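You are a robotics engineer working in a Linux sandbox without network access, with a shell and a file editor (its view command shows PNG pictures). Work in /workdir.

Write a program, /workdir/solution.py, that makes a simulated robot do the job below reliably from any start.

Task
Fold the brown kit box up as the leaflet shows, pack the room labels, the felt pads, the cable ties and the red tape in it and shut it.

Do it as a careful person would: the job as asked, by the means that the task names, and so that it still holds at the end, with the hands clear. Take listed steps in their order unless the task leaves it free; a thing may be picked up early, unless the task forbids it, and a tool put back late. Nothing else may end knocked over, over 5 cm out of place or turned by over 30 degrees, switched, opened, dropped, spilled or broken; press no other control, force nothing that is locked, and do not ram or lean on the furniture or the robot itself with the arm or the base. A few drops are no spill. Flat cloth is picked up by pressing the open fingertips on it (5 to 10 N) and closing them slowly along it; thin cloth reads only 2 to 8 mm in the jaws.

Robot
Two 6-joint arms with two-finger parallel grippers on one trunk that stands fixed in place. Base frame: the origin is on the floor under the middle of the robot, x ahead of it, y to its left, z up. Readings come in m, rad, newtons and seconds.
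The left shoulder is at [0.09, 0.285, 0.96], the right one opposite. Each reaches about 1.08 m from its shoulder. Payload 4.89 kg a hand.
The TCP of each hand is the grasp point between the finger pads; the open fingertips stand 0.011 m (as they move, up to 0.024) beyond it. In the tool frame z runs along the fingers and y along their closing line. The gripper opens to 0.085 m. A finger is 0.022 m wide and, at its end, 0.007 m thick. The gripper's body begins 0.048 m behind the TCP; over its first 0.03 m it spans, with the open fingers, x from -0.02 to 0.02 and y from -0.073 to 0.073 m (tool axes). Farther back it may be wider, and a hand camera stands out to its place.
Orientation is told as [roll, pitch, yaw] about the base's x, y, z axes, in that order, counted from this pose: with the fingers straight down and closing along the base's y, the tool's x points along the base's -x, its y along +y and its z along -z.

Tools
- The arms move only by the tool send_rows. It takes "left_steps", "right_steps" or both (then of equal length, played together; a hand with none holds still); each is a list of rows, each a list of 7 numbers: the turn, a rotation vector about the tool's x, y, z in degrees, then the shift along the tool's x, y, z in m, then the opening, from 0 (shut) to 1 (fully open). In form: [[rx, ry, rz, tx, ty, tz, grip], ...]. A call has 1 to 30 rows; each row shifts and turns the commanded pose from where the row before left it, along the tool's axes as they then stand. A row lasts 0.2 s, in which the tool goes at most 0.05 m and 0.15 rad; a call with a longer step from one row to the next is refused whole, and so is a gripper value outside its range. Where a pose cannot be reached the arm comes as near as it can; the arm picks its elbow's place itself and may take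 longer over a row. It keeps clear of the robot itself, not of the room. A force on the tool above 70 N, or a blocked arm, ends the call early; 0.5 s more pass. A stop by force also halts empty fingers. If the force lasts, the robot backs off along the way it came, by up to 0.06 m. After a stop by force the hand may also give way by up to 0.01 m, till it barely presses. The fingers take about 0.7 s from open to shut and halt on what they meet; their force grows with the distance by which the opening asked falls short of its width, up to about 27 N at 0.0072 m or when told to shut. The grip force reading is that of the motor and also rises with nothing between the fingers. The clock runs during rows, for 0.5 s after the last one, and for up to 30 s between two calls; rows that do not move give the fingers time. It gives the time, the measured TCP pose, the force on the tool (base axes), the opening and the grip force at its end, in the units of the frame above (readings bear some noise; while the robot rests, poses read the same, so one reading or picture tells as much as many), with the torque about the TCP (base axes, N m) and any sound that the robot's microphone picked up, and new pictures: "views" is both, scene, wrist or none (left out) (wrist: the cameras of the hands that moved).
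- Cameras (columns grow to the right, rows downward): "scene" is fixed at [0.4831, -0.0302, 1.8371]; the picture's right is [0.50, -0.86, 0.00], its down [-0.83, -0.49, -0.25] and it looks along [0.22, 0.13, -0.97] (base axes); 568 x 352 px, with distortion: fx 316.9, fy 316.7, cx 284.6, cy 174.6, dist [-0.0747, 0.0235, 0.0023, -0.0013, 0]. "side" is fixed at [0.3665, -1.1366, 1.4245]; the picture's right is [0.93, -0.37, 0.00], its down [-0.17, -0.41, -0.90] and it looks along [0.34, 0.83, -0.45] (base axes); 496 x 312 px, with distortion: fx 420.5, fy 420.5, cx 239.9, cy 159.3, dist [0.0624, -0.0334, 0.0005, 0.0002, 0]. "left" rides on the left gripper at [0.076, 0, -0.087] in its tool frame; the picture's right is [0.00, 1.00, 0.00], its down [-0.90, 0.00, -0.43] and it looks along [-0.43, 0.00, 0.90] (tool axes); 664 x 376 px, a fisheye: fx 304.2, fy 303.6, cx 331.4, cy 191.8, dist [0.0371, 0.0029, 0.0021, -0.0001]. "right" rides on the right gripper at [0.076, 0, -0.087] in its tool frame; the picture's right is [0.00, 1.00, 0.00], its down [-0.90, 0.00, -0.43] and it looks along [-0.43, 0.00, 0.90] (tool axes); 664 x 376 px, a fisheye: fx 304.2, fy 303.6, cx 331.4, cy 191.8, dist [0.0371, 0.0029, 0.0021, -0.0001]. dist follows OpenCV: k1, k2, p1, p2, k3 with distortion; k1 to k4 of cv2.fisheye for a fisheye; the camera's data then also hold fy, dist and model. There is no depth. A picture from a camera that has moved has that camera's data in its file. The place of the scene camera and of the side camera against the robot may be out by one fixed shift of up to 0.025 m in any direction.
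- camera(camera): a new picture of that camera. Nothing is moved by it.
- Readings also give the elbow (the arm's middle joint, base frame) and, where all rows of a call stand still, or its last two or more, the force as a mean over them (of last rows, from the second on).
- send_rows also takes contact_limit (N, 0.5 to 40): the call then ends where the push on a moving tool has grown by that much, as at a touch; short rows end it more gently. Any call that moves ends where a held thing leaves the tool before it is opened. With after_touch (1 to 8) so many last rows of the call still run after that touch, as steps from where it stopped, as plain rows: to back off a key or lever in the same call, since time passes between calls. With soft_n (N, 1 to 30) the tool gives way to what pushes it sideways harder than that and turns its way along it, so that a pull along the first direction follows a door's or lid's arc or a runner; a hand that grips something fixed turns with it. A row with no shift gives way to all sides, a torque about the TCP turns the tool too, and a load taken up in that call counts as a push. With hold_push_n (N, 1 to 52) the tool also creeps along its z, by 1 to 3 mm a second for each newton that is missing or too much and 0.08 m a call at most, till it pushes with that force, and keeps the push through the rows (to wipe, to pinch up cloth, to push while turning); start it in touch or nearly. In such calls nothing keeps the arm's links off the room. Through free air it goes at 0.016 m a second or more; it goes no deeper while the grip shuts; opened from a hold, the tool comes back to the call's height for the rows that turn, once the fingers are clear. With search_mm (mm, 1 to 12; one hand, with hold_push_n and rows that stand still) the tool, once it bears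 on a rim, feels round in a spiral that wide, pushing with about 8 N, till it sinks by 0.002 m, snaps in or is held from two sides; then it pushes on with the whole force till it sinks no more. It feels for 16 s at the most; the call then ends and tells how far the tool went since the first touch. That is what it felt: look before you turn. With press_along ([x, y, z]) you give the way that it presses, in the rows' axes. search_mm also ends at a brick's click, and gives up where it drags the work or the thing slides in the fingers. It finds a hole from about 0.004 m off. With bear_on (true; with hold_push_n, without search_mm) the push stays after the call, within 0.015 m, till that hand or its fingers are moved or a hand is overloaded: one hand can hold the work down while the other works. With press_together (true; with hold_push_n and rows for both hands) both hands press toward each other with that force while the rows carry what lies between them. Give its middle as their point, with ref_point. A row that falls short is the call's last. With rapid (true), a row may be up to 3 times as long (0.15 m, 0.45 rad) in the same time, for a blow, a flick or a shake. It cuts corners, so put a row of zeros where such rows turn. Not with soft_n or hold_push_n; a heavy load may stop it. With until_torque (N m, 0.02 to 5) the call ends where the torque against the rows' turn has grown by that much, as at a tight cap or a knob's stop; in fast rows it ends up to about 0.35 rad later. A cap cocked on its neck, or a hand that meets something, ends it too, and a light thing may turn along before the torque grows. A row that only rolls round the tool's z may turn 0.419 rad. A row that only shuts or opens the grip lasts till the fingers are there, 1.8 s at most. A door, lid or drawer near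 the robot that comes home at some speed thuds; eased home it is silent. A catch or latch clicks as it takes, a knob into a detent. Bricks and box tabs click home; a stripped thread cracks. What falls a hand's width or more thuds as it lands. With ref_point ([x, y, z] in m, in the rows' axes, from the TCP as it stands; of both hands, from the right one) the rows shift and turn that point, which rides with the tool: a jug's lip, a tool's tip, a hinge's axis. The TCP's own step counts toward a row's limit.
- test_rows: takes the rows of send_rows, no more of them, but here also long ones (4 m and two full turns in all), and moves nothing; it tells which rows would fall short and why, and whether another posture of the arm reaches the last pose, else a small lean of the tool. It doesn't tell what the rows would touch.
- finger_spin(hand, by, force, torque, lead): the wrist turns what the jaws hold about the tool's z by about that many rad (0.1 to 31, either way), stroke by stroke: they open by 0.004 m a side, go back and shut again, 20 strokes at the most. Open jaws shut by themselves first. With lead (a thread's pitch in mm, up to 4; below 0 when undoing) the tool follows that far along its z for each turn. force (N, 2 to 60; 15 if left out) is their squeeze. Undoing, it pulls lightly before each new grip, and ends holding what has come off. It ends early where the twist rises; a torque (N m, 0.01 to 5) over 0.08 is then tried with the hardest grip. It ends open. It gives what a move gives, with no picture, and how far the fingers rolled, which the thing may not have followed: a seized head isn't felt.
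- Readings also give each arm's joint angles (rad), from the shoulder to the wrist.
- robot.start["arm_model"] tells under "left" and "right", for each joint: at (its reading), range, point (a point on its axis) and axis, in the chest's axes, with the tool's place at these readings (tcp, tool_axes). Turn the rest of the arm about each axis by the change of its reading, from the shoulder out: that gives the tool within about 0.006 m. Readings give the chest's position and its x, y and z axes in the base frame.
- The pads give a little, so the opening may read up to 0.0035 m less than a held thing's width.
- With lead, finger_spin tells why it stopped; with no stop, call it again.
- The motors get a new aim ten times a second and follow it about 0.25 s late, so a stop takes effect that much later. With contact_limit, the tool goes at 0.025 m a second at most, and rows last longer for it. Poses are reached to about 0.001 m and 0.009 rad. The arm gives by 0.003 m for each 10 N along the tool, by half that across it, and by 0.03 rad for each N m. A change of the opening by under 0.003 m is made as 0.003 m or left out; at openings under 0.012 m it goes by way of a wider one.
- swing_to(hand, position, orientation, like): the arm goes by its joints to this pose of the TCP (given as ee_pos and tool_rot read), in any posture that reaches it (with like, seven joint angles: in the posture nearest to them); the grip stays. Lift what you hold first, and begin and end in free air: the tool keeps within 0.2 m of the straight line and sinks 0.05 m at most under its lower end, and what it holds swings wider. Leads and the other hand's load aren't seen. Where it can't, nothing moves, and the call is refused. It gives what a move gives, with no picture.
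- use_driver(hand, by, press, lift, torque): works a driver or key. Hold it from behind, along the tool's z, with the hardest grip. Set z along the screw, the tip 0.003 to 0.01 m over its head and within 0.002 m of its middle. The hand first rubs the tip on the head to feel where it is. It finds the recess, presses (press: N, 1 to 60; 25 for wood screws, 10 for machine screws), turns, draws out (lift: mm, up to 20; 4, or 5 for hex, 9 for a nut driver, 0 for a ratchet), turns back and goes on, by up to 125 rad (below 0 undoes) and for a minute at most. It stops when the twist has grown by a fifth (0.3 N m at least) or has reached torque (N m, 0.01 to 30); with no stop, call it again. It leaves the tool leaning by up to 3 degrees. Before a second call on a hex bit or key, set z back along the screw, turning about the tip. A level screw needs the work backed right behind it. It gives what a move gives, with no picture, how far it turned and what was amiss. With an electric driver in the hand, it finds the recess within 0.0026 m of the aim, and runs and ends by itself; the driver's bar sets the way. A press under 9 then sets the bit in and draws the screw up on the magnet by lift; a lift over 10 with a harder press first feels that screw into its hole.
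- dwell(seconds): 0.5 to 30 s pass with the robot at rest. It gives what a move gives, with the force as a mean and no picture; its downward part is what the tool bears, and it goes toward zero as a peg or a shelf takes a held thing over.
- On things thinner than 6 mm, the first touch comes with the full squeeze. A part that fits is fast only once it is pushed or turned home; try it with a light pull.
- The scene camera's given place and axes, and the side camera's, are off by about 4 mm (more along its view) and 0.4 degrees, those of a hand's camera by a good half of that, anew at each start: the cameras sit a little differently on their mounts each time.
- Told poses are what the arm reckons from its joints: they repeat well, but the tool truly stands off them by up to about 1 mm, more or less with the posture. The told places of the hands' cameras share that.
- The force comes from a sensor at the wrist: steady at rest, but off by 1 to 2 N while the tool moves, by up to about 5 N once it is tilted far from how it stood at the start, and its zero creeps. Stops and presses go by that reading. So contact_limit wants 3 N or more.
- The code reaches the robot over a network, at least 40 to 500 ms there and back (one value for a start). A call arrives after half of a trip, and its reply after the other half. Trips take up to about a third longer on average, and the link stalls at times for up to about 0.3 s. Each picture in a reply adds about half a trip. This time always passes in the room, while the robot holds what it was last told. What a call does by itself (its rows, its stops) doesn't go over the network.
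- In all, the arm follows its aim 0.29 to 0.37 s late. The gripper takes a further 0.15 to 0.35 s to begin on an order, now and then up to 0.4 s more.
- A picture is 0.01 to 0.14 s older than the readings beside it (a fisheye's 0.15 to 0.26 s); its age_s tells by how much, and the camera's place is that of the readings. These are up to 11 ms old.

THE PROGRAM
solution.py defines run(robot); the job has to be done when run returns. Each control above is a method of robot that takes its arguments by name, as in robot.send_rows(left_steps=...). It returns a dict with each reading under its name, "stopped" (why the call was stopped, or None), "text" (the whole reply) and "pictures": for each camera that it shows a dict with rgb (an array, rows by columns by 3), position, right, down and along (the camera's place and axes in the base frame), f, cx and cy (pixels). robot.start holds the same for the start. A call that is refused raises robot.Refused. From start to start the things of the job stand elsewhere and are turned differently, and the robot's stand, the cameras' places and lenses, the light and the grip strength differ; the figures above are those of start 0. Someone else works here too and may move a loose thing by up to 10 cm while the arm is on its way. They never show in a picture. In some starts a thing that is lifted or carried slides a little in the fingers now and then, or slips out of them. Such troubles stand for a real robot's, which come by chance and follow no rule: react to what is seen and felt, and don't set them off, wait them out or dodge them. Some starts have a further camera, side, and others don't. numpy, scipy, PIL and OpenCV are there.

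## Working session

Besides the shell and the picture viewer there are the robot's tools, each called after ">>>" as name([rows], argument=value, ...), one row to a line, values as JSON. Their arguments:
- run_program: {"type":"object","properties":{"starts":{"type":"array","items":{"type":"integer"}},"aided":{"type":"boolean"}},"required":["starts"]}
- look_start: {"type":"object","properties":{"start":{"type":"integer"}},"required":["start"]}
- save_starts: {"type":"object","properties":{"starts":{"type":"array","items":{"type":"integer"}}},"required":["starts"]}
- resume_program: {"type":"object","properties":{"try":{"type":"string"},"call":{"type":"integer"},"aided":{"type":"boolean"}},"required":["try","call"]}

Start 0 reads:
clock: 0.0
left_ee_pos: [0.5326, 0.3868, 1.0754]
left_tool_rot: [0.0, 0.0, 0.0]
left_force: [0.0, 0.0, 0.0]
left_moment: [0.0, 0.0, 0.0]
left_gripper_width: 0.0852
left_finger_force: 0.0
left_joint angles: [-0.216, -0.075, 0.0, 1.817, 1.74, 1.571, -0.216]
left_elbow: [0.03, 0.406, 1.384]
right_ee_pos: [0.4668, -0.0836, 1.1416]
right_tool_rot: [0.0, 0.0, 0.0]
right_force: [0.0, 0.0, 0.0]
right_moment: [0.0, 0.0, 0.0]
right_gripper_width: 0.0852
right_finger_force: 0.1
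right_joint angles: [0.435, 0.044, 0.0, 1.531, 1.574, 1.571, 0.435]
right_elbow: [0.074, -0.406, 1.3851]
chest position: [-0.0001, 0.0, 0.9602]
chest axes: [[1.0, 0.0, 0.0], [0.0, 1.0, 0.0], [0.0, 0.0, 1.0]]
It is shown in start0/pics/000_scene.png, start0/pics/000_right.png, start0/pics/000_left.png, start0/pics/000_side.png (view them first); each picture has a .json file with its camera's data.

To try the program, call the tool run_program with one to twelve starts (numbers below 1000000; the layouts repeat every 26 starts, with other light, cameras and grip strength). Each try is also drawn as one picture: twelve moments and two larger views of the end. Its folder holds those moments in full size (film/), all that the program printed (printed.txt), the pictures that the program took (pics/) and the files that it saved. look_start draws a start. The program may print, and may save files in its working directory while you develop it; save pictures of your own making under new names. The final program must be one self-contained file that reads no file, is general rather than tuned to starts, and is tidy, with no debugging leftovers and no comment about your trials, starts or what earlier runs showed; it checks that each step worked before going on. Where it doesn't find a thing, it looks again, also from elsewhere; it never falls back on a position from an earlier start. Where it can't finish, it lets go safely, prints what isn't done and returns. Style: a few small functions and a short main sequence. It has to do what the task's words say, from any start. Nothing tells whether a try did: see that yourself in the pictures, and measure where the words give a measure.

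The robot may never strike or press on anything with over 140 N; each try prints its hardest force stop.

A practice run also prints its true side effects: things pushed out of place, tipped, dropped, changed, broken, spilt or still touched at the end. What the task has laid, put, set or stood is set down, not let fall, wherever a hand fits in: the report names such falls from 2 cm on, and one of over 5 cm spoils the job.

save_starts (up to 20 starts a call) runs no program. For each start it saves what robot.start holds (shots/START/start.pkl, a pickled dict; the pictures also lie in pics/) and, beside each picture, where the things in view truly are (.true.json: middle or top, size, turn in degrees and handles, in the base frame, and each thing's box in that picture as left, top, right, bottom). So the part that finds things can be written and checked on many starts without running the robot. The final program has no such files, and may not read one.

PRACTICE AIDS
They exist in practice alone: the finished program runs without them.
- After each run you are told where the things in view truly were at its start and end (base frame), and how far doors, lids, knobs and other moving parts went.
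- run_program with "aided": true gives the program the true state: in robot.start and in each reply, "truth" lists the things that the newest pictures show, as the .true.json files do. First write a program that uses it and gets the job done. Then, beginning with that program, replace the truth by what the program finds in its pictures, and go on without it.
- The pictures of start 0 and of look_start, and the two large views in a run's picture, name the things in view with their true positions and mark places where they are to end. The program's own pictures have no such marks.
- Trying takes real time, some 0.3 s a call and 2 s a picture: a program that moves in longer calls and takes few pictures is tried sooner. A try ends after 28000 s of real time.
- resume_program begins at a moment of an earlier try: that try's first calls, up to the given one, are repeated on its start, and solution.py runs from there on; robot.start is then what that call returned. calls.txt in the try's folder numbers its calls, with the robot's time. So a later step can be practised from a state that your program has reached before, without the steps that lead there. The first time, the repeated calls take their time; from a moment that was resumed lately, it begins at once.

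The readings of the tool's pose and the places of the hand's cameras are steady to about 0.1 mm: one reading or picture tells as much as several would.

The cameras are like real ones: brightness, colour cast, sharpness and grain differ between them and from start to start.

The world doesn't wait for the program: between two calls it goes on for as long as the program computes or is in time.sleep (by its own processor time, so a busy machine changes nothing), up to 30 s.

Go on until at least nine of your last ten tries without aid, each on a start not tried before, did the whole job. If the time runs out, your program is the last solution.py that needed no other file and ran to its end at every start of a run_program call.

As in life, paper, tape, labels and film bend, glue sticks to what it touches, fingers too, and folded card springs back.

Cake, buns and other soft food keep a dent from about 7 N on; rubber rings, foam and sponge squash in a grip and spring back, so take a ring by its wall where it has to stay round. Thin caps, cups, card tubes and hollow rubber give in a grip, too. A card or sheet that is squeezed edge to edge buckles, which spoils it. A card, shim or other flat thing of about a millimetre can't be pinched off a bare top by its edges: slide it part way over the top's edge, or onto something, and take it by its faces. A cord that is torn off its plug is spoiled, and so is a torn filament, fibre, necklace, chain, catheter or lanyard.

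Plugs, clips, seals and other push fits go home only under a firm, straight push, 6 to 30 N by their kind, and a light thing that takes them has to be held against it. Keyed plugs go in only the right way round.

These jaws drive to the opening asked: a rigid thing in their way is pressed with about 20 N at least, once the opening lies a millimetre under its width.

```bash
cd /workdir; ls -laR . | head -50; cat start0/pics/*.json; nproc; free -g; python3 -c "import numpy, scipy, cv2, PIL; print(numpy.__version__, scipy.__version__, cv2.__version__, PIL.__version__)"; python3 --version; pip list 2>/dev/null
```

```text
.:
total 16
drwxr-xr-x  4 agent agent 4096 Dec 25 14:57 .
drwxr-xr-x 22 root  root  4096 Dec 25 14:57 ..
drwxr-xr-x  2 agent agent 4096 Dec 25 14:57 pics
drwxr-xr-x  3 agent agent 4096 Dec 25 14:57 start0

./pics:
total 8
drwxr-xr-x 2 agent agent 4096 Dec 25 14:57 .
drwxr-xr-x 4 agent agent 4096 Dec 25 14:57 ..

./start0:
total 12
drwxr-xr-x 3 agent agent 4096 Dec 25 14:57 .
drwxr-xr-x 4 agent agent 4096 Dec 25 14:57 ..
drwxr-xr-x 2 agent agent 4096 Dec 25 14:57 pics

./start0/pics:
total 1084
drwxr-xr-x 2 agent agent   4096 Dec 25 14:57 .
drwxr-xr-x 3 agent agent   4096 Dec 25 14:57 ..
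-rw-r--r-- 1 agent agent    271 Jan  1  1970 000_left.json
-rw-r--r-- 1 agent agent 286577 Jan  1  1970 000_left.png
-rw-r--r-- 1 agent agent    274 Jan  1  1970 000_right.json
-rw-r--r-- 1 agent agent 318080 Jan  1  1970 000_right.png
-rw-r--r-- 1 agent agent    277 Jan  1  1970 000_scene.json
-rw-r--r-- 1 agent agent 267682 Jan  1  1970 000_scene.png
-rw-r--r-- 1 agent agent    277 Jan  1  1970 000_side.json
-rw-r--r-- 1 agent agent 206386 Jan  1  1970 000_side.png
{"position": [0.4568, 0.3863, 1.1621], "right": [0.0003, 1.0, -0.0004], "down": [0.903, -0.0001, 0.4296], "along": [0.4296, -0.0005, -0.903], "f": 304.2, "cx": 331.4, "cy": 191.8, "fy": 303.6, "dist": [0.0371, 0.0029, 0.0021, -0.0001], "model": "fisheye", "age_s": 0.226}{"position": [0.3913, -0.0842, 1.2285], "right": [-0.0001, 1.0, -0.0002], "down": [0.9027, 0.0001, 0.4301], "along": [0.4301, -0.0001, -0.9027], "f": 304.2, "cx": 331.4, "cy": 191.8, "fy": 303.6, "dist": [0.0371, 0.0029, 0.0021, -0.0001], "model": "fisheye", "age_s": 0.166}{"position": [0.4831, -0.0302, 1.8371], "right": [0.5045, -0.8634, 0.0], "down": [-0.8349, -0.4879, -0.2547], "along": [0.2199, 0.1285, -0.967], "f": 316.9, "cx": 284.6, "cy": 174.6, "fy": 316.7, "dist": [-0.0747, 0.0235, 0.0023, -0.0013, 0], "model": "radial", "age_s": 0.102}{"position": [0.3665, -1.1366, 1.4245], "right": [0.9271, -0.3747, 0.0], "down": [-0.1668, -0.4127, -0.8955], "along": [0.3356, 0.8302, -0.4451], "f": 420.5, "cx": 239.9, "cy": 159.3, "fy": 420.5, "dist": [0.0624, -0.0334, 0.0005, 0.0002, 0], "model": "radial", "age_s": 0.082}2
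               total        used        free      shared  buff/cache   available
Mem:               3           0           3           0           0           3
Swap:              0           0           0
2.3.5 1.16.1 4.12.0 12.3.0
Python 3.13.15
```

View /workdir/start0/pics/000_scene.png

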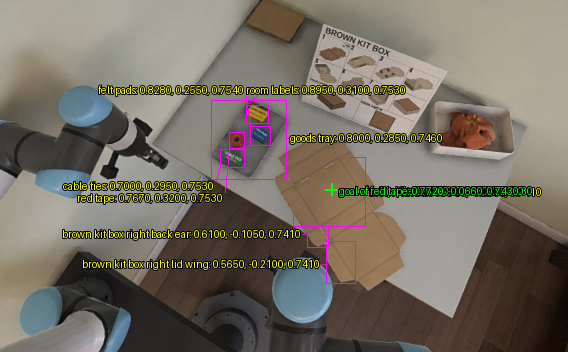

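View /workdir/start0/pics/000_right.png

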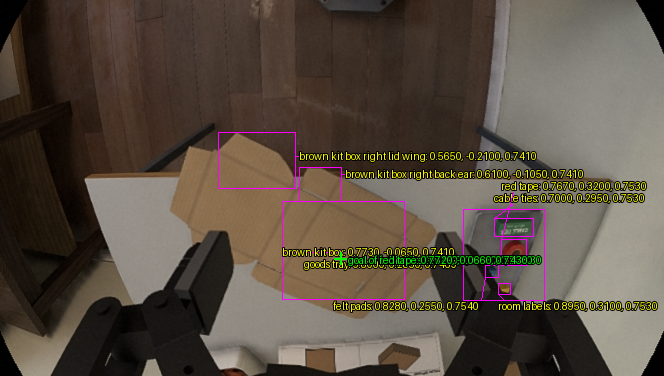

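View /workdir/start0/pics/000_left.png

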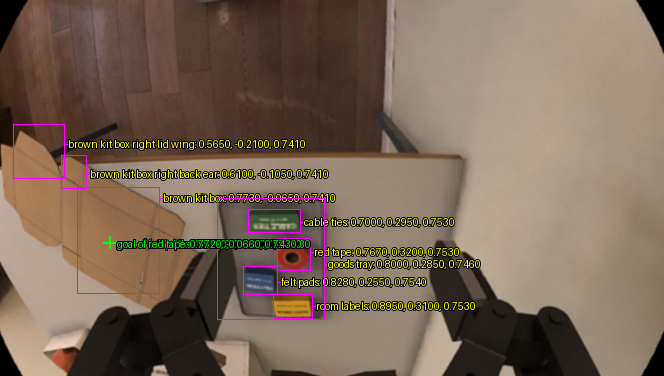

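View /workdir/start0/pics/000_side.png

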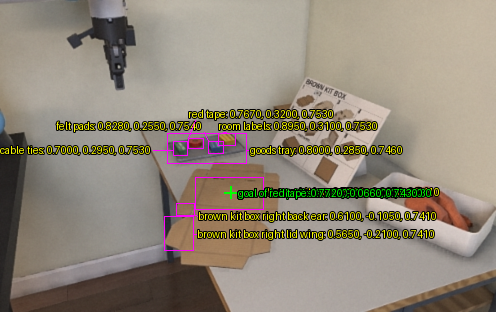

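>>> save_starts(starts=[0,1,2,3,4,5,6,7,8,9,10,11,12,13,14,15,16,17,18,19])

```text
shots/0: start.pkl, pics/000_scene.true.json, pics/000_right.true.json, pics/000_left.true.json, pics/000_side.true.json
shots/1: start.pkl, pics/000_scene.true.json, pics/000_right.true.json, pics/000_left.true.json, pics/000_side.true.json
shots/2: start.pkl, pics/000_scene.true.json, pics/000_right.true.json, pics/000_left.true.json, pics/000_side.true.json
shots/3: start.pkl, pics/000_scene.true.json, pics/000_right.true.json, pics/000_left.true.json, pics/000_side.true.json
shots/4: start.pkl, pics/000_scene.true.json, pics/000_right.true.json, pics/000_left.true.json, pics/000_side.true.json
shots/5: start.pkl, pics/000_scene.true.json, pics/000_right.true.json, pics/000_left.true.json, pics/000_side.true.json
shots/6: start.pkl, pics/000_scene.true.json, pics/000_right.true.json, pics/000_left.true.json, pics/000_side.true.json
shots/7: start.pkl, pics/000_scene.true.json, pics/000_right.true.json, pics/000_left.true.json, pics/000_side.true.json
shots/8: start.pkl, pics/000_scene.true.json, pics/000_right.true.json, pics/000_left.true.json, pics/000_side.true.json
shots/9: start.pkl, pics/000_scene.true.json, pics/000_right.true.json, pics/000_left.true.json, pics/000_side.true.json
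shots/10: start.pkl, pics/000_scene.true.json, pics/000_right.true.json, pics/000_left.true.json, pics/000_side.true.json
shots/11: start.pkl, pics/000_scene.true.json, pics/000_right.true.json, pics/000_left.true.json, pics/000_side.true.json
shots/12: start.pkl, pics/000_scene.true.json, pics/000_right.true.json, pics/000_left.true.json, pics/000_side.true.json
shots/13: start.pkl, pics/000_scene.true.json, pics/000_right.true.json, pics/000_left.true.json, pics/000_side.true.json
shots/14: start.pkl, pics/000_scene.true.json, pics/000_right.true.json, pics/000_left.true.json, pics/000_side.true.json
shots/15: start.pkl, pics/000_scene.true.json, pics/000_right.true.json, pics/000_left.true.json, pics/000_side.true.json
shots/16: start.pkl, pics/000_scene.true.json, pics/000_right.true.json, pics/000_left.true.json, pics/000_side.true.json
shots/17: start.pkl, pics/000_scene.true.json, pics/000_right.true.json, pics/000_left.true.json, pics/000_side.true.json
shots/18: start.pkl, pics/000_scene.true.json, pics/000_right.true.json, pics/000_left.true.json, pics/000_side.true.json
shots/19: start.pkl, pics/000_scene.true.json, pics/000_right.true.json, pics/000_left.true.json, pics/000_side.true.json
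```

>>> save_starts(starts=[20,21,22,23,24,25])

```text
shots/20: start.pkl, pics/000_scene.true.json, pics/000_right.true.json, pics/000_left.true.json, pics/000_side.true.json
shots/21: start.pkl, pics/000_scene.true.json, pics/000_right.true.json, pics/000_left.true.json, pics/000_side.true.json
shots/22: start.pkl, pics/000_scene.true.json, pics/000_right.true.json, pics/000_left.true.json, pics/000_side.true.json
shots/23: start.pkl, pics/000_scene.true.json, pics/000_right.true.json, pics/000_left.true.json, pics/000_side.true.json
shots/24: start.pkl, pics/000_scene.true.json, pics/000_right.true.json, pics/000_left.true.json, pics/000_side.true.json
shots/25: start.pkl, pics/000_scene.true.json, pics/000_right.true.json, pics/000_left.true.json, pics/000_side.true.json
```

```bash
cd /workdir; ls -R shots/0; cat shots/0/pics/000_scene.true.json; echo; python3 -c "
import pickle
s=pickle.load(open('shots/0/start.pkl','rb'))
for k,v in s.items():
    if k=='pictures':
        for c,p in v.items():
            print(c,{a:(b.shape if hasattr(b,'shape') and b.ndim>1 else b) for a,b in p.items()})
    else: print(k,':',v)
"
```

```text
shots/0:
pics
start.pkl

shots/0/pics:
000_left.json
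000_left.png
000_left.true.json
000_right.json
000_right.png
000_right.true.json
000_scene.json
000_scene.png
000_scene.true.json
000_side.json
000_side.png
000_side.true.json
{"time_s": 0.0, "things": [{"name": "brown kit box", "centre": [0.773, -0.065, 0.741], "size": [0.193, 0.173, 0.003], "yaw": 152.0, "tilt": 0, "foot_top_z": [0.74, 0.743], "box": [293, 157, 365, 226]}, {"name": "room labels", "centre": [0.895, 0.31, 0.753], "size": [0.07, 0.045, 0.018], "yaw": -87.0, "tilt": 0, "foot_top_z": [0.744, 0.762], "box": [246, 105, 268, 123]}, {"name": "brown kit box inside", "top": [0.772, -0.066, 0.743], "size": [0.166, 0.136], "yaw": 152.0}, {"name": "felt pads", "centre": [0.828, 0.255, 0.754], "size": [0.055, 0.045, 0.02], "yaw": -95.0, "tilt": 0, "foot_top_z": [0.744, 0.764], "box": [250, 126, 270, 145]}, {"name": "cable ties", "centre": [0.7, 0.295, 0.753], "size": [0.08, 0.03, 0.018], "yaw": -88.0, "tilt": 0, "foot_top_z": [0.744, 0.762], "box": [220, 149, 244, 167]}, {"name": "red tape", "centre": [0.767, 0.32, 0.753], "size": [0.054, 0.054, 0.019], "yaw": -90.0, "tilt": 0, "foot_top_z": [0.744, 0.763], "box": [229, 132, 244, 148]}, {"name": "brown kit box right back ear", "centre": [0.61, -0.105, 0.741], "handles": [[0.603, -0.127, 0.741]], "moves": "turns", "axis": [-0.88, 0.48, 0.0], "pivot": [0.623, -0.078, 0.741], "now": 0.0, "shut_open": [90.0, 0.0], "box": [307, 226, 328, 247]}, {"name": "brown kit box right lid wing", "centre": [0.565, -0.21, 0.741], "handles": [[0.543, -0.213, 0.741]], "moves": "turns", "axis": [0.48, 0.88, 0.0], "pivot": [0.585, -0.217, 0.741], "now": 0.0, "shut_open": [90.0, 0.0], "box": [326, 241, 355, 283]}, {"name": "goods tray", "centre": [0.8, 0.285, 0.746], "size": [0.17, 0.27, 0.012], "yaw": -90.0, "tilt": 0, "foot_top_z": [0.74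, 0.752], "box": [211, 100, 286, 179]}]}
stopped : None
text : clock: 0.0
left_ee_pos: [0.5326, 0.3868, 1.0754]
left_tool_rot: [0.0, 0.0, 0.0]
left_force: [0.0, 0.0, 0.0]
left_moment: [0.0, 0.0, 0.0]
left_gripper_width: 0.0852
left_finger_force: 0.0
left_joint angles: [-0.216, -0.075, 0.0, 1.817, 1.74, 1.571, -0.216]
left_elbow: [0.03, 0.406, 1.384]
right_ee_pos: [0.4668, -0.0836, 1.1416]
right_tool_rot: [0.0, 0.0, 0.0]
right_force: [0.0, 0.0, 0.0]
right_moment: [0.0, 0.0, 0.0]
right_gripper_width: 0.0852
right_finger_force: 0.1
right_joint angles: [0.435, 0.044, 0.0, 1.531, 1.574, 1.571, 0.435]
right_elbow: [0.074, -0.406, 1.3851]
chest position: [-0.0001, 0.0, 0.9602]
chest axes: [[1.0, 0.0, 0.0], [0.0, 1.0, 0.0], [0.0, 0.0, 1.0]]
clock : 0.0
left_ee_pos : [0.5326, 0.3868, 1.0754]
left_tool_rot : [0.0, 0.0, 0.0]
left_force : [0.0, 0.0, 0.0]
left_moment : [0.0, 0.0, 0.0]
left_gripper_width : 0.0852
left_finger_force : 0.0
left_joint angles : [-0.216, -0.075, 0.0, 1.817, 1.74, 1.571, -0.216]
left_elbow : [0.03, 0.406, 1.384]
right_ee_pos : [0.4668, -0.0836, 1.1416]
right_tool_rot : [0.0, 0.0, 0.0]
right_force : [0.0, 0.0, 0.0]
right_moment : [0.0, 0.0, 0.0]
right_gripper_width : 0.0852
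right_finger_force : 0.1
right_joint angles : [0.435, 0.044, 0.0, 1.531, 1.574, 1.571, 0.435]
right_elbow : [0.074, -0.406, 1.3851]
chest position : [-0.0001, 0.0, 0.9602]
chest axes : [[1.0, 0.0, 0.0], [0.0, 1.0, 0.0], [0.0, 0.0, 1.0]]
scene {'position': array([ 0.4831, -0.0302,  1.8371]), 'right': array([ 0.5045, -0.8634,  0.    ]), 'down': array([-0.8349, -0.4879, -0.2547]), 'along': array([ 0.2199,  0.1285, -0.967 ]), 'f': 316.9, 'cx': 284.6, 'cy': 174.6, 'fy': 316.7, 'dist': array([-0.0747,  0.0235,  0.0023, -0.0013,  0.    ]), 'model': 'radial', 'age_s': 0.102, 'rgb': (352, 568, 3)}
right {'position': array([ 0.3913, -0.0842,  1.2285]), 'right': array([-1.e-04,  1.e+00, -2.e-04]), 'down': array([9.027e-01, 1.000e-04, 4.301e-01]), 'along': array([ 4.301e-01, -1.000e-04, -9.027e-01]), 'f': 304.2, 'cx': 331.4, 'cy': 191.8, 'fy': 303.6, 'dist': array([ 0.0371,  0.0029,  0.0021, -0.0001]), 'model': 'fisheye', 'age_s': 0.166, 'rgb': (376, 664, 3)}
left {'position': array([0.4568, 0.3863, 1.1621]), 'right': array([ 3.e-04,  1.e+00, -4.e-04]), 'down': array([ 9.030e-01, -1.000e-04,  4.296e-01]), 'along': array([ 4.296e-01, -5.000e-04, -9.030e-01]), 'f': 304.2, 'cx': 331.4, 'cy': 191.8, 'fy': 303.6, 'dist': array([ 0.0371,  0.0029,  0.0021, -0.0001]), 'model': 'fisheye', 'age_s': 0.226, 'rgb': (376, 664, 3)}
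side {'position': array([ 0.3665, -1.1366,  1.4245]), 'right': array([ 0.9271, -0.3747,  0.    ]), 'down': array([-0.1668, -0.4127, -0.8955]), 'along': array([ 0.3356,  0.8302, -0.4451]), 'f': 420.5, 'cx': 239.9, 'cy': 159.3, 'fy': 420.5, 'dist': array([ 0.0624, -0.0334,  0.0005,  0.0002,  0.    ]), 'model': 'radial', 'age_s': 0.082, 'rgb': (312, 496, 3)}
arm_model : {'left': {'at': [-0.2166, -0.07522, 0.0, 1.81619, 1.74044, 1.57045, -0.21677], 'range': [[-2.96706, 2.96706], [-1.65806, 1.95477], [0.0, 0.0], [0.03491, 2.86234], [-1.15192, 4.76475], [-2.96706, 2.96706], [-3.05433, 3.05433]], 'point': [[0.06, 0.42, 0.0], [0.0897, 0.2852, 0.0], [0.0897, 0.2852, 0.0], [0.0303, 0.4063, 0.4238], [0.4076, 0.4893, 0.3574], [0.4349, 0.3653, 0.3574], [0.5326, 0.3868, 0.2574]], 'axis': [[0.0, 0.0, -1.0], [-0.2149, 0.9766, 0.0], [0.0, 0.0, 0.0], [-0.2149, 0.9766, 0.0], [0.2149, -0.9766, 0.0], [0.9766, 0.2149, -0.0005], [0.0004, 0.0005, 1.0]], 'slides': [False, False, False, False, False, False, False], 'tcp': [0.5325, 0.3867, 0.1153], 'tool_axes': [[-1.0, 0.0001, 0.0004], [0.0001, 1.0, -0.0005], [-0.0004, -0.0005, -1.0]]}, 'right': {'at': [0.43389, 0.04328, 0.0, 1.5303, 1.57411, 1.5708, 0.43389], 'range': [[-2.96706, 2.96706], [-1.65806, 1.95477], [0.0, 0.0], [0.03491, 2.86234], [-1.15192, 4.76475], [-2.96706, 2.96706], [-3.05433, 3.05433]], 'point': [[0.06, -0.42, 0.0], [0.002, -0.2948, 0.0], [0.002, -0.2948, 0.0], [0.0738, -0.4059, 0.4246], [0.4294, -0.2411, 0.4235], [0.376, -0.1259, 0.4235], [0.4668, -0.0838, 0.3235]], 'axis': [[0.0, 0.0, 1.0], [-0.4204, 0.9073, 0.0], [0.0, 0.0, 0.0], [-0.4204, 0.9073, 0.0], [0.4204, -0.9073, 0.0], [-0.9073, -0.4204, -0.0004], [0.0003, 0.0001, -1.0]], 'slides': [False, False, False, False, False, False, False], 'tcp': [0.4669, -0.0838, 0.1815], 'tool_axes':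 [[-1.0, 0.0, -0.0003], [0.0, 1.0, 0.0001], [0.0003, 0.0001, -1.0]]}}
```

```bash
cd /workdir; python3 -c "
import json,glob,pickle
for i in range(26):
    T={}
    for c in ['scene','left','right','side']:
        try:
            for t in json.load(open(f'shots/{i}/pics/000_{c}.true.json'))['things']: T[t['name']]=t
        except Exception as e: pass
    s=pickle.load(open(f'shots/{i}/start.pkl','rb'))
    print('---',i,list(s['pictures']), s['chest position'], s['left_ee_pos'], s['right_ee_pos'])
    for n,t in T.items():
        print('   ',n,{k:v for k,v in t.items() if k not in('name','box','tilt','moves','shut_open')})
" > /tmp/all.txt; head -130 /tmp/all.txt; wc /tmp/all.txt
```

```text
--- 0 ['scene', 'right', 'left', 'side'] [-0.0001, 0.0, 0.9602] [0.5326, 0.3868, 1.0754] [0.4668, -0.0836, 1.1416]
    brown kit box {'centre': [0.773, -0.065, 0.741], 'size': [0.193, 0.173, 0.003], 'yaw': 152.0, 'foot_top_z': [0.74, 0.743]}
    room labels {'centre': [0.895, 0.31, 0.753], 'size': [0.07, 0.045, 0.018], 'yaw': -87.0, 'foot_top_z': [0.744, 0.762]}
    brown kit box inside {'top': [0.772, -0.066, 0.743], 'size': [0.166, 0.136], 'yaw': 152.0}
    felt pads {'centre': [0.828, 0.255, 0.754], 'size': [0.055, 0.045, 0.02], 'yaw': -95.0, 'foot_top_z': [0.744, 0.764]}
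    cable ties {'centre': [0.7, 0.295, 0.753], 'size': [0.08, 0.03, 0.018], 'yaw': -88.0, 'foot_top_z': [0.744, 0.762]}
    red tape {'centre': [0.767, 0.32, 0.753], 'size': [0.054, 0.054, 0.019], 'yaw': -90.0, 'foot_top_z': [0.744, 0.763]}
    brown kit box right back ear {'centre': [0.61, -0.105, 0.741], 'handles': [[0.603, -0.127, 0.741]], 'axis': [-0.88, 0.48, 0.0], 'pivot': [0.623, -0.078, 0.741], 'now': 0.0}
    brown kit box right lid wing {'centre': [0.565, -0.21, 0.741], 'handles': [[0.543, -0.213, 0.741]], 'axis': [0.48, 0.88, 0.0], 'pivot': [0.585, -0.217, 0.741], 'now': 0.0}
    goods tray {'centre': [0.8, 0.285, 0.746], 'size': [0.17, 0.27, 0.012], 'yaw': -90.0, 'foot_top_z': [0.74, 0.752]}
--- 1 ['scene', 'right', 'left', 'side'] [0.0, 0.0, 0.9602] [0.4422, 0.4082, 1.0261] [0.5528, -0.0936, 0.9801]
    brown kit box {'centre': [0.831, 0.005, 0.741], 'size': [0.193, 0.173, 0.003], 'yaw': 179.0, 'foot_top_z': [0.74, 0.743]}
    room labels {'centre': [0.89, 0.394, 0.753], 'size': [0.07, 0.045, 0.018], 'yaw': -89.0, 'foot_top_z': [0.744, 0.762]}
    brown kit box inside {'top': [0.831, 0.004, 0.743], 'size': [0.166, 0.136], 'yaw': 179.0}
    felt pads {'centre': [0.821, 0.341, 0.754], 'size': [0.055, 0.045, 0.02], 'yaw': -97.0, 'foot_top_z': [0.744, 0.764]}
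    cable ties {'centre': [0.694, 0.386, 0.753], 'size': [0.08, 0.03, 0.018], 'yaw': -90.0, 'foot_top_z': [0.744, 0.762]}
    red tape {'centre': [0.762, 0.408, 0.753], 'size': [0.054, 0.054, 0.019], 'yaw': -92.0, 'foot_top_z': [0.744, 0.763]}
    brown kit box right back ear {'centre': [0.706, -0.106, 0.741], 'handles': [[0.71, -0.128, 0.741]], 'axis': [-1.0, 0.01, 0.0], 'pivot': [0.705, -0.076, 0.741], 'now': 0.0}
    brown kit box right side {'centre': [0.707, 0.007, 0.741], 'axis': [0.01, 1.0, 0.0], 'pivot': [0.734, 0.006, 0.741], 'now': 0.0}
    brown kit box right lid wing {'centre': [0.715, -0.22, 0.741], 'handles': [[0.697, -0.233, 0.741]], 'axis': [0.01, 1.0, 0.0], 'pivot': [0.736, -0.217, 0.741], 'now': 0.0}
    brown kit box right front ear {'centre': [0.708, 0.119, 0.741], 'handles': [[0.713, 0.142, 0.741]], 'axis': [1.0, -0.01, 0.0], 'pivot': [0.707, 0.09, 0.741], 'now': -0.0}
    brown kit box back wall {'centre': [0.83, -0.109, 0.741], 'axis': [-1.0, 0.01, 0.0], 'pivot': [0.83, -0.081, 0.741], 'now': -0.0}
    brown kit box lid {'centre': [0.828, -0.218, 0.741], 'axis': [-1.0, 0.01, 0.0], 'pivot': [0.829, -0.136, 0.741], 'now': 0.0}
    brown kit box front wall {'centre': [0.832, 0.12, 0.741], 'axis': [1.0, -0.01, 0.0], 'pivot': [0.832, 0.092, 0.741], 'now': -0.0}
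    brown kit box lid flap {'centre': [0.827, -0.322, 0.741], 'handles': [[0.827, -0.338, 0.741]], 'axis': [-1.0, 0.01, 0.0], 'pivot': [0.828, -0.299, 0.741], 'now': 0.0}
    brown kit box wall top {'centre': [0.832, 0.151, 0.741], 'axis': [1.0, -0.01, 0.0], 'pivot': [0.832, 0.147, 0.741], 'now': -0.0}
--- 2 ['scene', 'right', 'left', 'side'] [-0.0001, -0.0, 0.96] [0.5998, 0.3727, 1.0433] [0.554, -0.0839, 1.07]
    brown kit box {'centre': [0.763, -0.087, 0.741], 'size': [0.193, 0.173, 0.003], 'yaw': 165.0, 'foot_top_z': [0.74, 0.743]}
    room labels {'centre': [0.864, 0.357, 0.753], 'size': [0.07, 0.045, 0.018], 'yaw': -81.0, 'foot_top_z': [0.744, 0.762]}
    brown kit box inside {'top': [0.762, -0.089, 0.743], 'size': [0.166, 0.136], 'yaw': 165.0}
    felt pads {'centre': [0.803, 0.295, 0.754], 'size': [0.055, 0.045, 0.02], 'yaw': -89.0, 'foot_top_z': [0.744, 0.764]}
    cable ties {'centre': [0.672, 0.322, 0.753], 'size': [0.08, 0.03, 0.018], 'yaw': -82.0, 'foot_top_z': [0.744, 0.762]}
    red tape {'centre': [0.736, 0.353, 0.753], 'size': [0.054, 0.054, 0.019], 'yaw': -84.0, 'foot_top_z': [0.744, 0.763]}
    brown kit box right side {'centre': [0.643, -0.054, 0.741], 'axis': [0.27, 0.96, 0.0], 'pivot': [0.67, -0.062, 0.741], 'now': 0.0}
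    brown kit box right back ear {'centre': [0.613, -0.163, 0.741], 'handles': [[0.611, -0.186, 0.741]], 'axis': [-0.96, 0.27, 0.0], 'pivot': [0.62, -0.134, 0.741], 'now': 0.0}
    goods tray {'centre': [0.772, 0.322, 0.746], 'size': [0.17, 0.27, 0.012], 'yaw': -84.0, 'foot_top_z': [0.74, 0.752]}
    brown kit box right front ear {'centre': [0.673, 0.054, 0.741], 'handles': [[0.683, 0.075, 0.741]], 'axis': [0.96, -0.27, 0.0], 'pivot': [0.664, 0.026, 0.741], 'now': -0.0}
    brown kit box right lid wing {'centre': [0.593, -0.276, 0.741], 'handles': [[0.572, -0.284, 0.741]], 'axis': [0.27, 0.96, 0.0], 'pivot': [0.614, -0.278, 0.741], 'now': 0.0}
    brown kit box back wall {'centre': [0.732, -0.197, 0.741], 'axis': [-0.96, 0.27, 0.0], 'pivot': [0.739, -0.171, 0.741], 'now': -0.0}
    brown kit box front wall {'centre': [0.793, 0.023, 0.741], 'axis': [0.96, -0.27, 0.0], 'pivot': [0.786, -0.004, 0.741], 'now': -0.0}
    brown kit box lid {'centre': [0.703, -0.302, 0.741], 'axis': [-0.96, 0.27, 0.0], 'pivot': [0.725, -0.224, 0.741], 'now': 0.0}
    brown kit box wall top {'centre': [0.801, 0.053, 0.741], 'axis': [0.96, -0.27, 0.0], 'pivot': [0.8, 0.049, 0.741], 'now': -0.0}
    brown kit box inner wall {'centre': [0.809, 0.082, 0.741], 'handles': [[0.814, 0.1, 0.741]], 'axis': [0.96, -0.27, 0.0], 'pivot': [0.802, 0.056, 0.741], 'now': -0.0}
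--- 3 ['scene', 'right', 'left', 'side'] [-0.0, 0.0001, 0.9599] [0.5603, -0.018, 1.0384] [0.4003, -0.5535, 1.0178]
    brown kit box {'centre': [0.459, -0.62, 0.741], 'size': [0.193, 0.173, 0.003], 'yaw': 159.0, 'foot_top_z': [0.74, 0.743]}
    room labels {'centre': [0.696, -0.392, 0.753], 'size': [0.07, 0.045, 0.018], 'yaw': 145.0, 'foot_top_z': [0.744, 0.762]}
    brown kit box inside {'top': [0.459, -0.622, 0.743], 'size': [0.166, 0.136], 'yaw': 159.0}
    felt pads {'centre': [0.694, -0.305, 0.754], 'size': [0.055, 0.045, 0.02], 'yaw': 137.0, 'foot_top_z': [0.744, 0.764]}
    cable ties {'centre': [0.804, -0.229, 0.753], 'size': [0.08, 0.03, 0.018], 'yaw': 144.0, 'foot_top_z': [0.744, 0.762]}
    red tape {'centre': [0.782, -0.297, 0.753], 'size': [0.054, 0.054, 0.019], 'yaw': 142.0, 'foot_top_z': [0.744, 0.763]}
    brown kit box right side {'centre': [0.343, -0.576, 0.741], 'axis': [0.36, 0.93, 0.0], 'pivot': [0.369, -0.586, 0.741], 'now': 0.0}
    brown kit box right front ear {'centre': [0.384, -0.471, 0.741], 'handles': [[0.396, -0.451, 0.741]], 'axis': [0.93, -0.36, 0.0], 'pivot': [0.373, -0.498, 0.741], 'now': -0.0}
    brown kit box front wall {'centre': [0.5, -0.513, 0.741], 'axis': [0.93, -0.36, 0.0], 'pivot': [0.49, -0.539, 0.741], 'now': -0.0}
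    brown kit box wall top {'centre': [0.511, -0.485, 0.741], 'axis': [0.93, -0.36, 0.0], 'pivot': [0.51, -0.488, 0.741], 'now': -0.0}
    brown kit box inner wall {'centre': [0.522, -0.456, 0.741], 'handles': [[0.529, -0.438, 0.741]], 'axis': [0.93, -0.36, 0.0], 'pivot': [0.512, -0.482, 0.741], 'now': -0.0}
    brown kit box right back ear {'centre': [0.303, -0.681, 0.741], 'handles': [[0.299, -0.704, 0.741]], 'axis': [-0.93, 0.36, 0.0], 'pivot': [0.313, -0.653, 0.741], 'now': 0.0}
    brown kit box back wall {'centre': [0.419, -0.727, 0.741], 'axis': [-0.93, 0.36, 0.0], 'pivot': [0.429, -0.701, 0.741], 'now': -0.0}
    brown kit box left side {'centre': [0.575, -0.664, 0.741], 'axis': [-0.36, -0.93, 0.0], 'pivot': [0.55, -0.655, 0.741], 'now': 0.0}
    brown kit box left front ear {'centre': [0.615, -0.559, 0.741], 'handles': [[0.613, -0.534, 0.741]], 'axis': [0.93, -0.36, 0.0], 'pivot': [0.606, -0.587, 0.741], 'now': -0.0}
    brown kit box left back ear {'centre': [0.535, -0.77, 0.741], 'handles': [[0.517, -0.787, 0.741]], 'axis': [-0.93, 0.36, 0.0], 'pivot': [0.546, -0.742, 0.741], 'now': 0.0}
--- 4 ['scene', 'right', 'left', 'side'] [-0.0002, -0.0, 0.96] [0.5442, 0.4314, 1.1335] [0.5578, -0.0527, 1.0496]
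    brown kit box {'centre': [0.788, -0.102, 0.741], 'size': [0.193, 0.173, 0.003], 'yaw': -156.0, 'foot_top_z': [0.74, 0.743]}
    room labels {'centre': [0.889, 0.337, 0.753], 'size': [0.07, 0.045, 0.018], 'yaw': -93.0, 'foot_top_z': [0.744, 0.762]}
    brown kit box inside {'top': [0.789, -0.104, 0.743], 'size': [0.166, 0.136], 'yaw': -156.0}
    felt pads {'centre': [0.816, 0.289, 0.754], 'size': [0.055, 0.045, 0.02], 'yaw': -101.0, 'foot_top_z': [0.744, 0.764]}
    cable ties {'centre': [0.693, 0.341, 0.753], 'size': [0.08, 0.03, 0.018], 'yaw': -94.0, 'foot_top_z': [0.744, 0.762]}
    red tape {'centre': [0.762, 0.359, 0.753], 'size': [0.054, 0.054, 0.019], 'yaw': -96.0, 'foot_top_z': [0.744, 0.763]}
    brown kit box right front ear {'centre': [0.629, -0.05, 0.741], 'handles': [[0.623, -0.028, 0.741]], 'axis': [0.91, 0.41, 0.0], 'pivot': [0.64, -0.077, 0.741], 'now': -0.0}
    brown kit box right side {'centre': [0.675, -0.153, 0.741], 'axis': [-0.41, 0.91, 0.0], 'pivot': [0.7, -0.142, 0.741], 'now': 0.0}
    brown kit box wall top {'centre': [0.729, 0.03, 0.741], 'axis': [0.91, 0.41, 0.0], 'pivot': [0.73, 0.027, 0.741], 'now': -0.0}
    brown kit box front wall {'centre': [0.741, 0.002, 0.741], 'axis': [0.91, 0.41, 0.0], 'pivot': [0.753, -0.023, 0.741], 'now': -0.0}
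    brown kit box inner wall {'centre': [0.716, 0.058, 0.741], 'handles': [[0.708, 0.075, 0.741]], 'axis': [0.91, 0.41, 0.0], 'pivot': [0.727, 0.033, 0.741], 'now': 0.0}
    brown kit box right back ear {'centre': [0.722, -0.256, 0.741], 'handles': [[0.735, -0.274, 0.741]], 'axis': [-0.91, -0.41, 0.0], 'pivot': [0.709, -0.229, 0.741], 'now': 0.0}
    brown kit box left front ear {'centre': [0.855, 0.052, 0.741], 'handles': [[0.836, 0.068, 0.741]], 'axis': [0.91, 0.41, 0.0], 'pivot': [0.868, 0.025, 0.741], 'now': -0.0}
    brown kit box back wall {'centre': [0.835, -0.206, 0.741], 'axis': [-0.91, -0.41, 0.0], 'pivot': [0.824, -0.181, 0.741], 'now': -0.0}
--- 5 ['scene', 'right', 'left', 'side'] [0.0, -0.0001, 0.9602] [0.4792, 0.4346, 0.9883] [0.5532, -0.0897, 1.0228]
    brown kit box {'centre': [0.816, 0.022, 0.741], 'size': [0.193, 0.173, 0.003], 'yaw': -174.0, 'foot_top_z': [0.74, 0.743]}
    room labels {'centre': [0.87, 0.344, 0.753], 'size': [0.07, 0.045, 0.018], 'yaw': -86.0, 'foot_top_z': [0.744, 0.762]}
    brown kit box inside {'top': [0.816, 0.02, 0.743], 'size': [0.166, 0.136], 'yaw': -174.0}
    felt pads {'centre': [0.804, 0.287, 0.754], 'size': [0.055, 0.045, 0.02], 'yaw': -94.0, 'foot_top_z': [0.744, 0.764]}
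    cable ties {'centre': [0.676, 0.324, 0.753], 'size': [0.08, 0.03, 0.018], 'yaw': -87.0, 'foot_top_z': [0.744, 0.762]}
    red tape {'centre': [0.742, 0.351, 0.753], 'size': [0.054, 0.054, 0.019], 'yaw': -89.0, 'foot_top_z': [0.744, 0.763]}
    brown kit box right back ear {'centre': [0.704, -0.103, 0.741], 'handles': [[0.711, -0.125, 0.741]], 'axis': [-0.99, -0.1, 0.0], 'pivot': [0.7, -0.074, 0.741], 'now': 0.0}
    brown kit box right side {'centre': [0.692, 0.009, 0.741], 'axis': [-0.1, 0.99, 0.0], 'pivot': [0.72, 0.012, 0.741], 'now': 0.0}
    brown kit box right lid wing {'centre': [0.727, -0.216, 0.741], 'handles': [[0.711, -0.23, 0.741]], 'axis': [-0.1, 0.99, 0.0], 'pivot': [0.748, -0.21, 0.741], 'now': 0.0}
    brown kit box right front ear {'centre': [0.681, 0.121, 0.741], 'handles': [[0.683, 0.144, 0.741]], 'axis': [0.99, 0.1, 0.0], 'pivot': [0.683, 0.092, 0.741], 'now': -0.0}
    brown kit box back wall {'centre': [0.828, -0.092, 0.741], 'axis': [-0.99, -0.1, 0.0], 'pivot': [0.825, -0.064, 0.741], 'now': -0.0}
    goods tray {'centre': [0.776, 0.317, 0.746], 'size': [0.17, 0.27, 0.012], 'yaw': -89.0, 'foot_top_z': [0.74, 0.752]}
    brown kit box lid {'centre': [0.839, -0.2, 0.741], 'axis': [-0.99, -0.1, 0.0], 'pivot': [0.831, -0.119, 0.741], 'now': 0.0}
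    brown kit box front wall {'centre': [0.804, 0.136, 0.741], 'axis': [0.99, 0.1, 0.0], 'pivot': [0.807, 0.108, 0.741], 'now': -0.0}
--- 6 ['scene', 'right', 'left', 'side'] [-0.0001, 0.0001, 0.96] [0.4692, 0.4454, 0.9772] [0.5602, -0.0278, 1.048]
    brown kit box {'centre': [0.823, -0.036, 0.741], 'size': [0.193, 0.173, 0.003], 'yaw': 156.0, 'foot_top_z': [0.74, 0.743]}
    room labels {'centre': [0.702, 0.484, 0.753], 'size': [0.07, 0.045, 0.018], 'yaw': 11.0, 'foot_top_z': [0.744, 0.762]}
    brown kit box inside {'top': [0.823, -0.037, 0.743], 'size': [0.166, 0.136], 'yaw': 156.0}
    felt pads {'centre': [0.765, 0.425, 0.754], 'size': [0.055, 0.045, 0.02], 'yaw': 3.0, 'foot_top_z': [0.744, 0.764]}
    cable ties {'centre': [0.743, 0.293, 0.753], 'size': [0.08, 0.03, 0.018], 'yaw': 10.0, 'foot_top_z': [0.744, 0.762]}
    red tape {'centre': [0.709, 0.356, 0.753], 'size': [0.054, 0.054, 0.019], 'yaw': 8.0, 'foot_top_z': [0.744, 0.763]}
    brown kit box right back ear {'centre': [0.664, -0.089, 0.741], 'handles': [[0.659, -0.112, 0.741]], 'axis': [-0.92, 0.4, 0.0], 'pivot': [0.676, -0.062, 0.741], 'now': 0.0}
    brown kit box right side {'centre': [0.71, 0.014, 0.741], 'axis': [0.4, 0.92, 0.0], 'pivot': [0.735, 0.003, 0.741], 'now': 0.0}
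    brown kit box right lid wing {'centre': [0.628, -0.198, 0.741], 'handles': [[0.607, -0.203, 0.741]], 'axis': [0.4, 0.92, 0.0], 'pivot': [0.649, -0.203, 0.741], 'now': 0.0}
    goods tray {'centre': [0.739, 0.393, 0.746], 'size': [0.17, 0.27, 0.012], 'yaw': 8.0, 'foot_top_z': [0.74, 0.752]}
    brown kit box right front ear {'centre': [0.755, 0.117, 0.741], 'handles': [[0.768, 0.136, 0.741]], 'axis': [0.92, -0.4, 0.0], 'pivot': [0.742, 0.09, 0.741], 'now': -0.0}
    brown kit box back wall {'centre': [0.777, -0.141, 0.741], 'axis': [-0.92, 0.4, 0.0], 'pivot': [0.788, -0.115, 0.741], 'now': -0.0}
    brown kit box lid {'centre': [0.733, -0.24, 0.741], 'axis': [-0.92, 0.4, 0.0], 'pivot': [0.766, -0.166, 0.741], 'now': 0.0}
    brown kit box front wall {'centre': [0.869, 0.069, 0.741], 'axis': [0.92, -0.4, 0.0], 'pivot': [0.858, 0.043, 0.741], 'now': -0.0}
--- 7 ['scene', 'right', 'left', 'side'] [0.0002, -0.0, 0.9599] [0.6133, 0.4159, 1.0334] [0.5458, -0.1278, 1.0595]
    brown kit box {'centre': [0.796, -0.054, 0.741], 'size': [0.193, 0.173, 0.003], 'yaw': -175.0, 'foot_top_z': [0.74, 0.743]}
    room labels {'centre': [0.878, 0.352, 0.753], 'size': [0.07, 0.045, 0.018], 'yaw': -88.0, 'foot_top_z': [0.744, 0.762]}
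    brown kit box inside {'top': [0.796, -0.056, 0.743], 'size': [0.166, 0.136], 'yaw': -175.0}
    felt pads {'centre': [0.81, 0.298, 0.754], 'size': [0.055, 0.045, 0.02], 'yaw': -96.0, 'foot_top_z': [0.744, 0.764]}
    cable ties {'centre': [0.683, 0.341, 0.753], 'size': [0.08, 0.03, 0.018], 'yaw': -89.0, 'foot_top_z': [0.744, 0.762]}
    red tape {'centre': [0.751, 0.364, 0.753], 'size': [0.054, 0.054, 0.019], 'yaw': -91.0, 'foot_top_z': [0.744, 0.763]}
    goods tray {'centre': [0.783, 0.329, 0.746], 'size': [0.17, 0.27, 0.012], 'yaw': -91.0, 'foot_top_z': [0.74, 0.752]}
    brown kit box right side {'centre': [0.673, -0.066, 0.741], 'axis': [-0.09, 1.0, 0.0], 'pivot': [0.7, -0.063, 0.741], 'now': 0.0}
    brown kit box right back ear {'centre': [0.683, -0.178, 0.741], 'handles': [[0.689, -0.2, 0.741]], 'axis': [-1.0, -0.09, 0.0], 'pivot': [0.68, -0.148, 0.741], 'now': 0.0}
    brown kit box right front ear {'centre': [0.662, 0.047, 0.741], 'handles': [[0.665, 0.069, 0.741]], 'axis': [1.0, 0.09, 0.0], 'pivot': [0.664, 0.017, 0.741], 'now': -0.0}
    brown kit box right lid wing {'centre': [0.704, -0.29, 0.741], 'handles': [[0.688, -0.305, 0.741]], 'axis': [-0.09, 1.0, 0.0], 'pivot': [0.725, -0.285, 0.741], 'now': 0.0}
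    brown kit box back wall {'centre': [0.807, -0.168, 0.741], 'axis': [-1.0, -0.09, 0.0], 'pivot': [0.804, -0.14, 0.741], 'now': -0.0}
    brown kit box front wall {'centre': [0.786, 0.06, 0.741], 'axis': [1.0, 0.09, 0.0], 'pivot': [0.788, 0.032, 0.741], 'now': -0.0}
    brown kit box lid {'centre': [0.817, -0.276, 0.741], 'axis': [-1.0, -0.09, 0.0], 'pivot': [0.809, -0.195, 0.741], 'now': 0.0}
    brown kit box inner wall {'centre': [0.78, 0.121, 0.741], 'handles': [[0.778, 0.14, 0.741]], 'axis': [1.0, 0.09, 0.0], 'pivot': [0.783, 0.094, 0.741], 'now': -0.0}
--- 8 ['scene', 'right', 'left', 'side'] [-0.0002, -0.0001, 0.96] [0.5649, 0.3847, 1.1039] [0.6208, -0.1006, 1.0433]
    brown kit box {'centre': [0.805, -0.023, 0.741], 'size': [0.193, 0.173, 0.003], 'yaw': 165.0, 'foot_top_z': [0.74, 0.743]}
    room labels {'centre': [0.895, 0.31, 0.753], 'size': [0.07, 0.045, 0.018], 'yaw': -87.0, 'foot_top_z': [0.744, 0.762]}
    brown kit box inside {'top': [0.804, -0.025, 0.743], 'size': [0.166, 0.136], 'yaw': 165.0}
    felt pads {'centre': [0.828, 0.255, 0.754], 'size': [0.055, 0.045, 0.02], 'yaw': -95.0, 'foot_top_z': [0.744, 0.764]}
    cable ties {'centre': [0.7, 0.295, 0.753], 'size': [0.08, 0.03, 0.018], 'yaw': -88.0, 'foot_top_z': [0.744, 0.762]}
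    red tape {'centre': [0.767, 0.32, 0.753], 'size': [0.054, 0.054, 0.019], 'yaw': -90.0, 'foot_top_z': [0.744, 0.763]}
    brown kit box right back ear {'centre': [0.655, -0.099, 0.741], 'handles': [[0.653, -0.122, 0.741]], 'axis': [-0.96, 0.27, 0.0], 'pivot': [0.662, -0.07, 0.741], 'now': 0.0}
    brown kit box right lid wing {'centre': [0.635, -0.212, 0.741], 'handles': [[0.615, -0.22, 0.741]], 'axis': [0.27, 0.96, 0.0], 'pivot': [0.657, -0.214, 0.741], 'now': 0.0}
  397  7196 54315 /tmp/all.txt
```

```bash
cd /workdir; mkdir -p view; python3 -c "
import pickle,cv2,numpy as np
ims=[]
for i in range(26):
    s=pickle.load(open(f'shots/{i}/start.pkl','rb'))
    im=s['pictures']['scene']['rgb'][:,:,::-1].copy()
    print(i,im.shape)
    im=cv2.resize(im,(568,352))
    cv2.putText(im,str(i),(5,25),0,0.9,(0,0,255),2)
    ims.append(im)
ims+= [ims[0]*0]
for k in range(3):
    cv2.imwrite(f'view/m{k}.png',np.vstack([np.hstack(ims[k*9+r*3:k*9+r*3+3]) for r in range(3)]))
"
```

```text
0 (352, 568, 3)
1 (352, 568, 3)
2 (352, 568, 3)
3 (352, 568, 3)
4 (352, 568, 3)
5 (352, 568, 3)
6 (352, 568, 3)
7 (352, 568, 3)
8 (352, 568, 3)
9 (352, 568, 3)
10 (352, 568, 3)
11 (352, 568, 3)
12 (352, 568, 3)
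13 (352, 568, 3)
14 (352, 568, 3)
15 (352, 568, 3)
16 (352, 568, 3)
17 (352, 568, 3)
18 (352, 568, 3)
19 (352, 568, 3)
20 (352, 568, 3)
21 (352, 568, 3)
22 (352, 568, 3)
23 (352, 568, 3)
24 (352, 568, 3)
25 (352, 568, 3)
```

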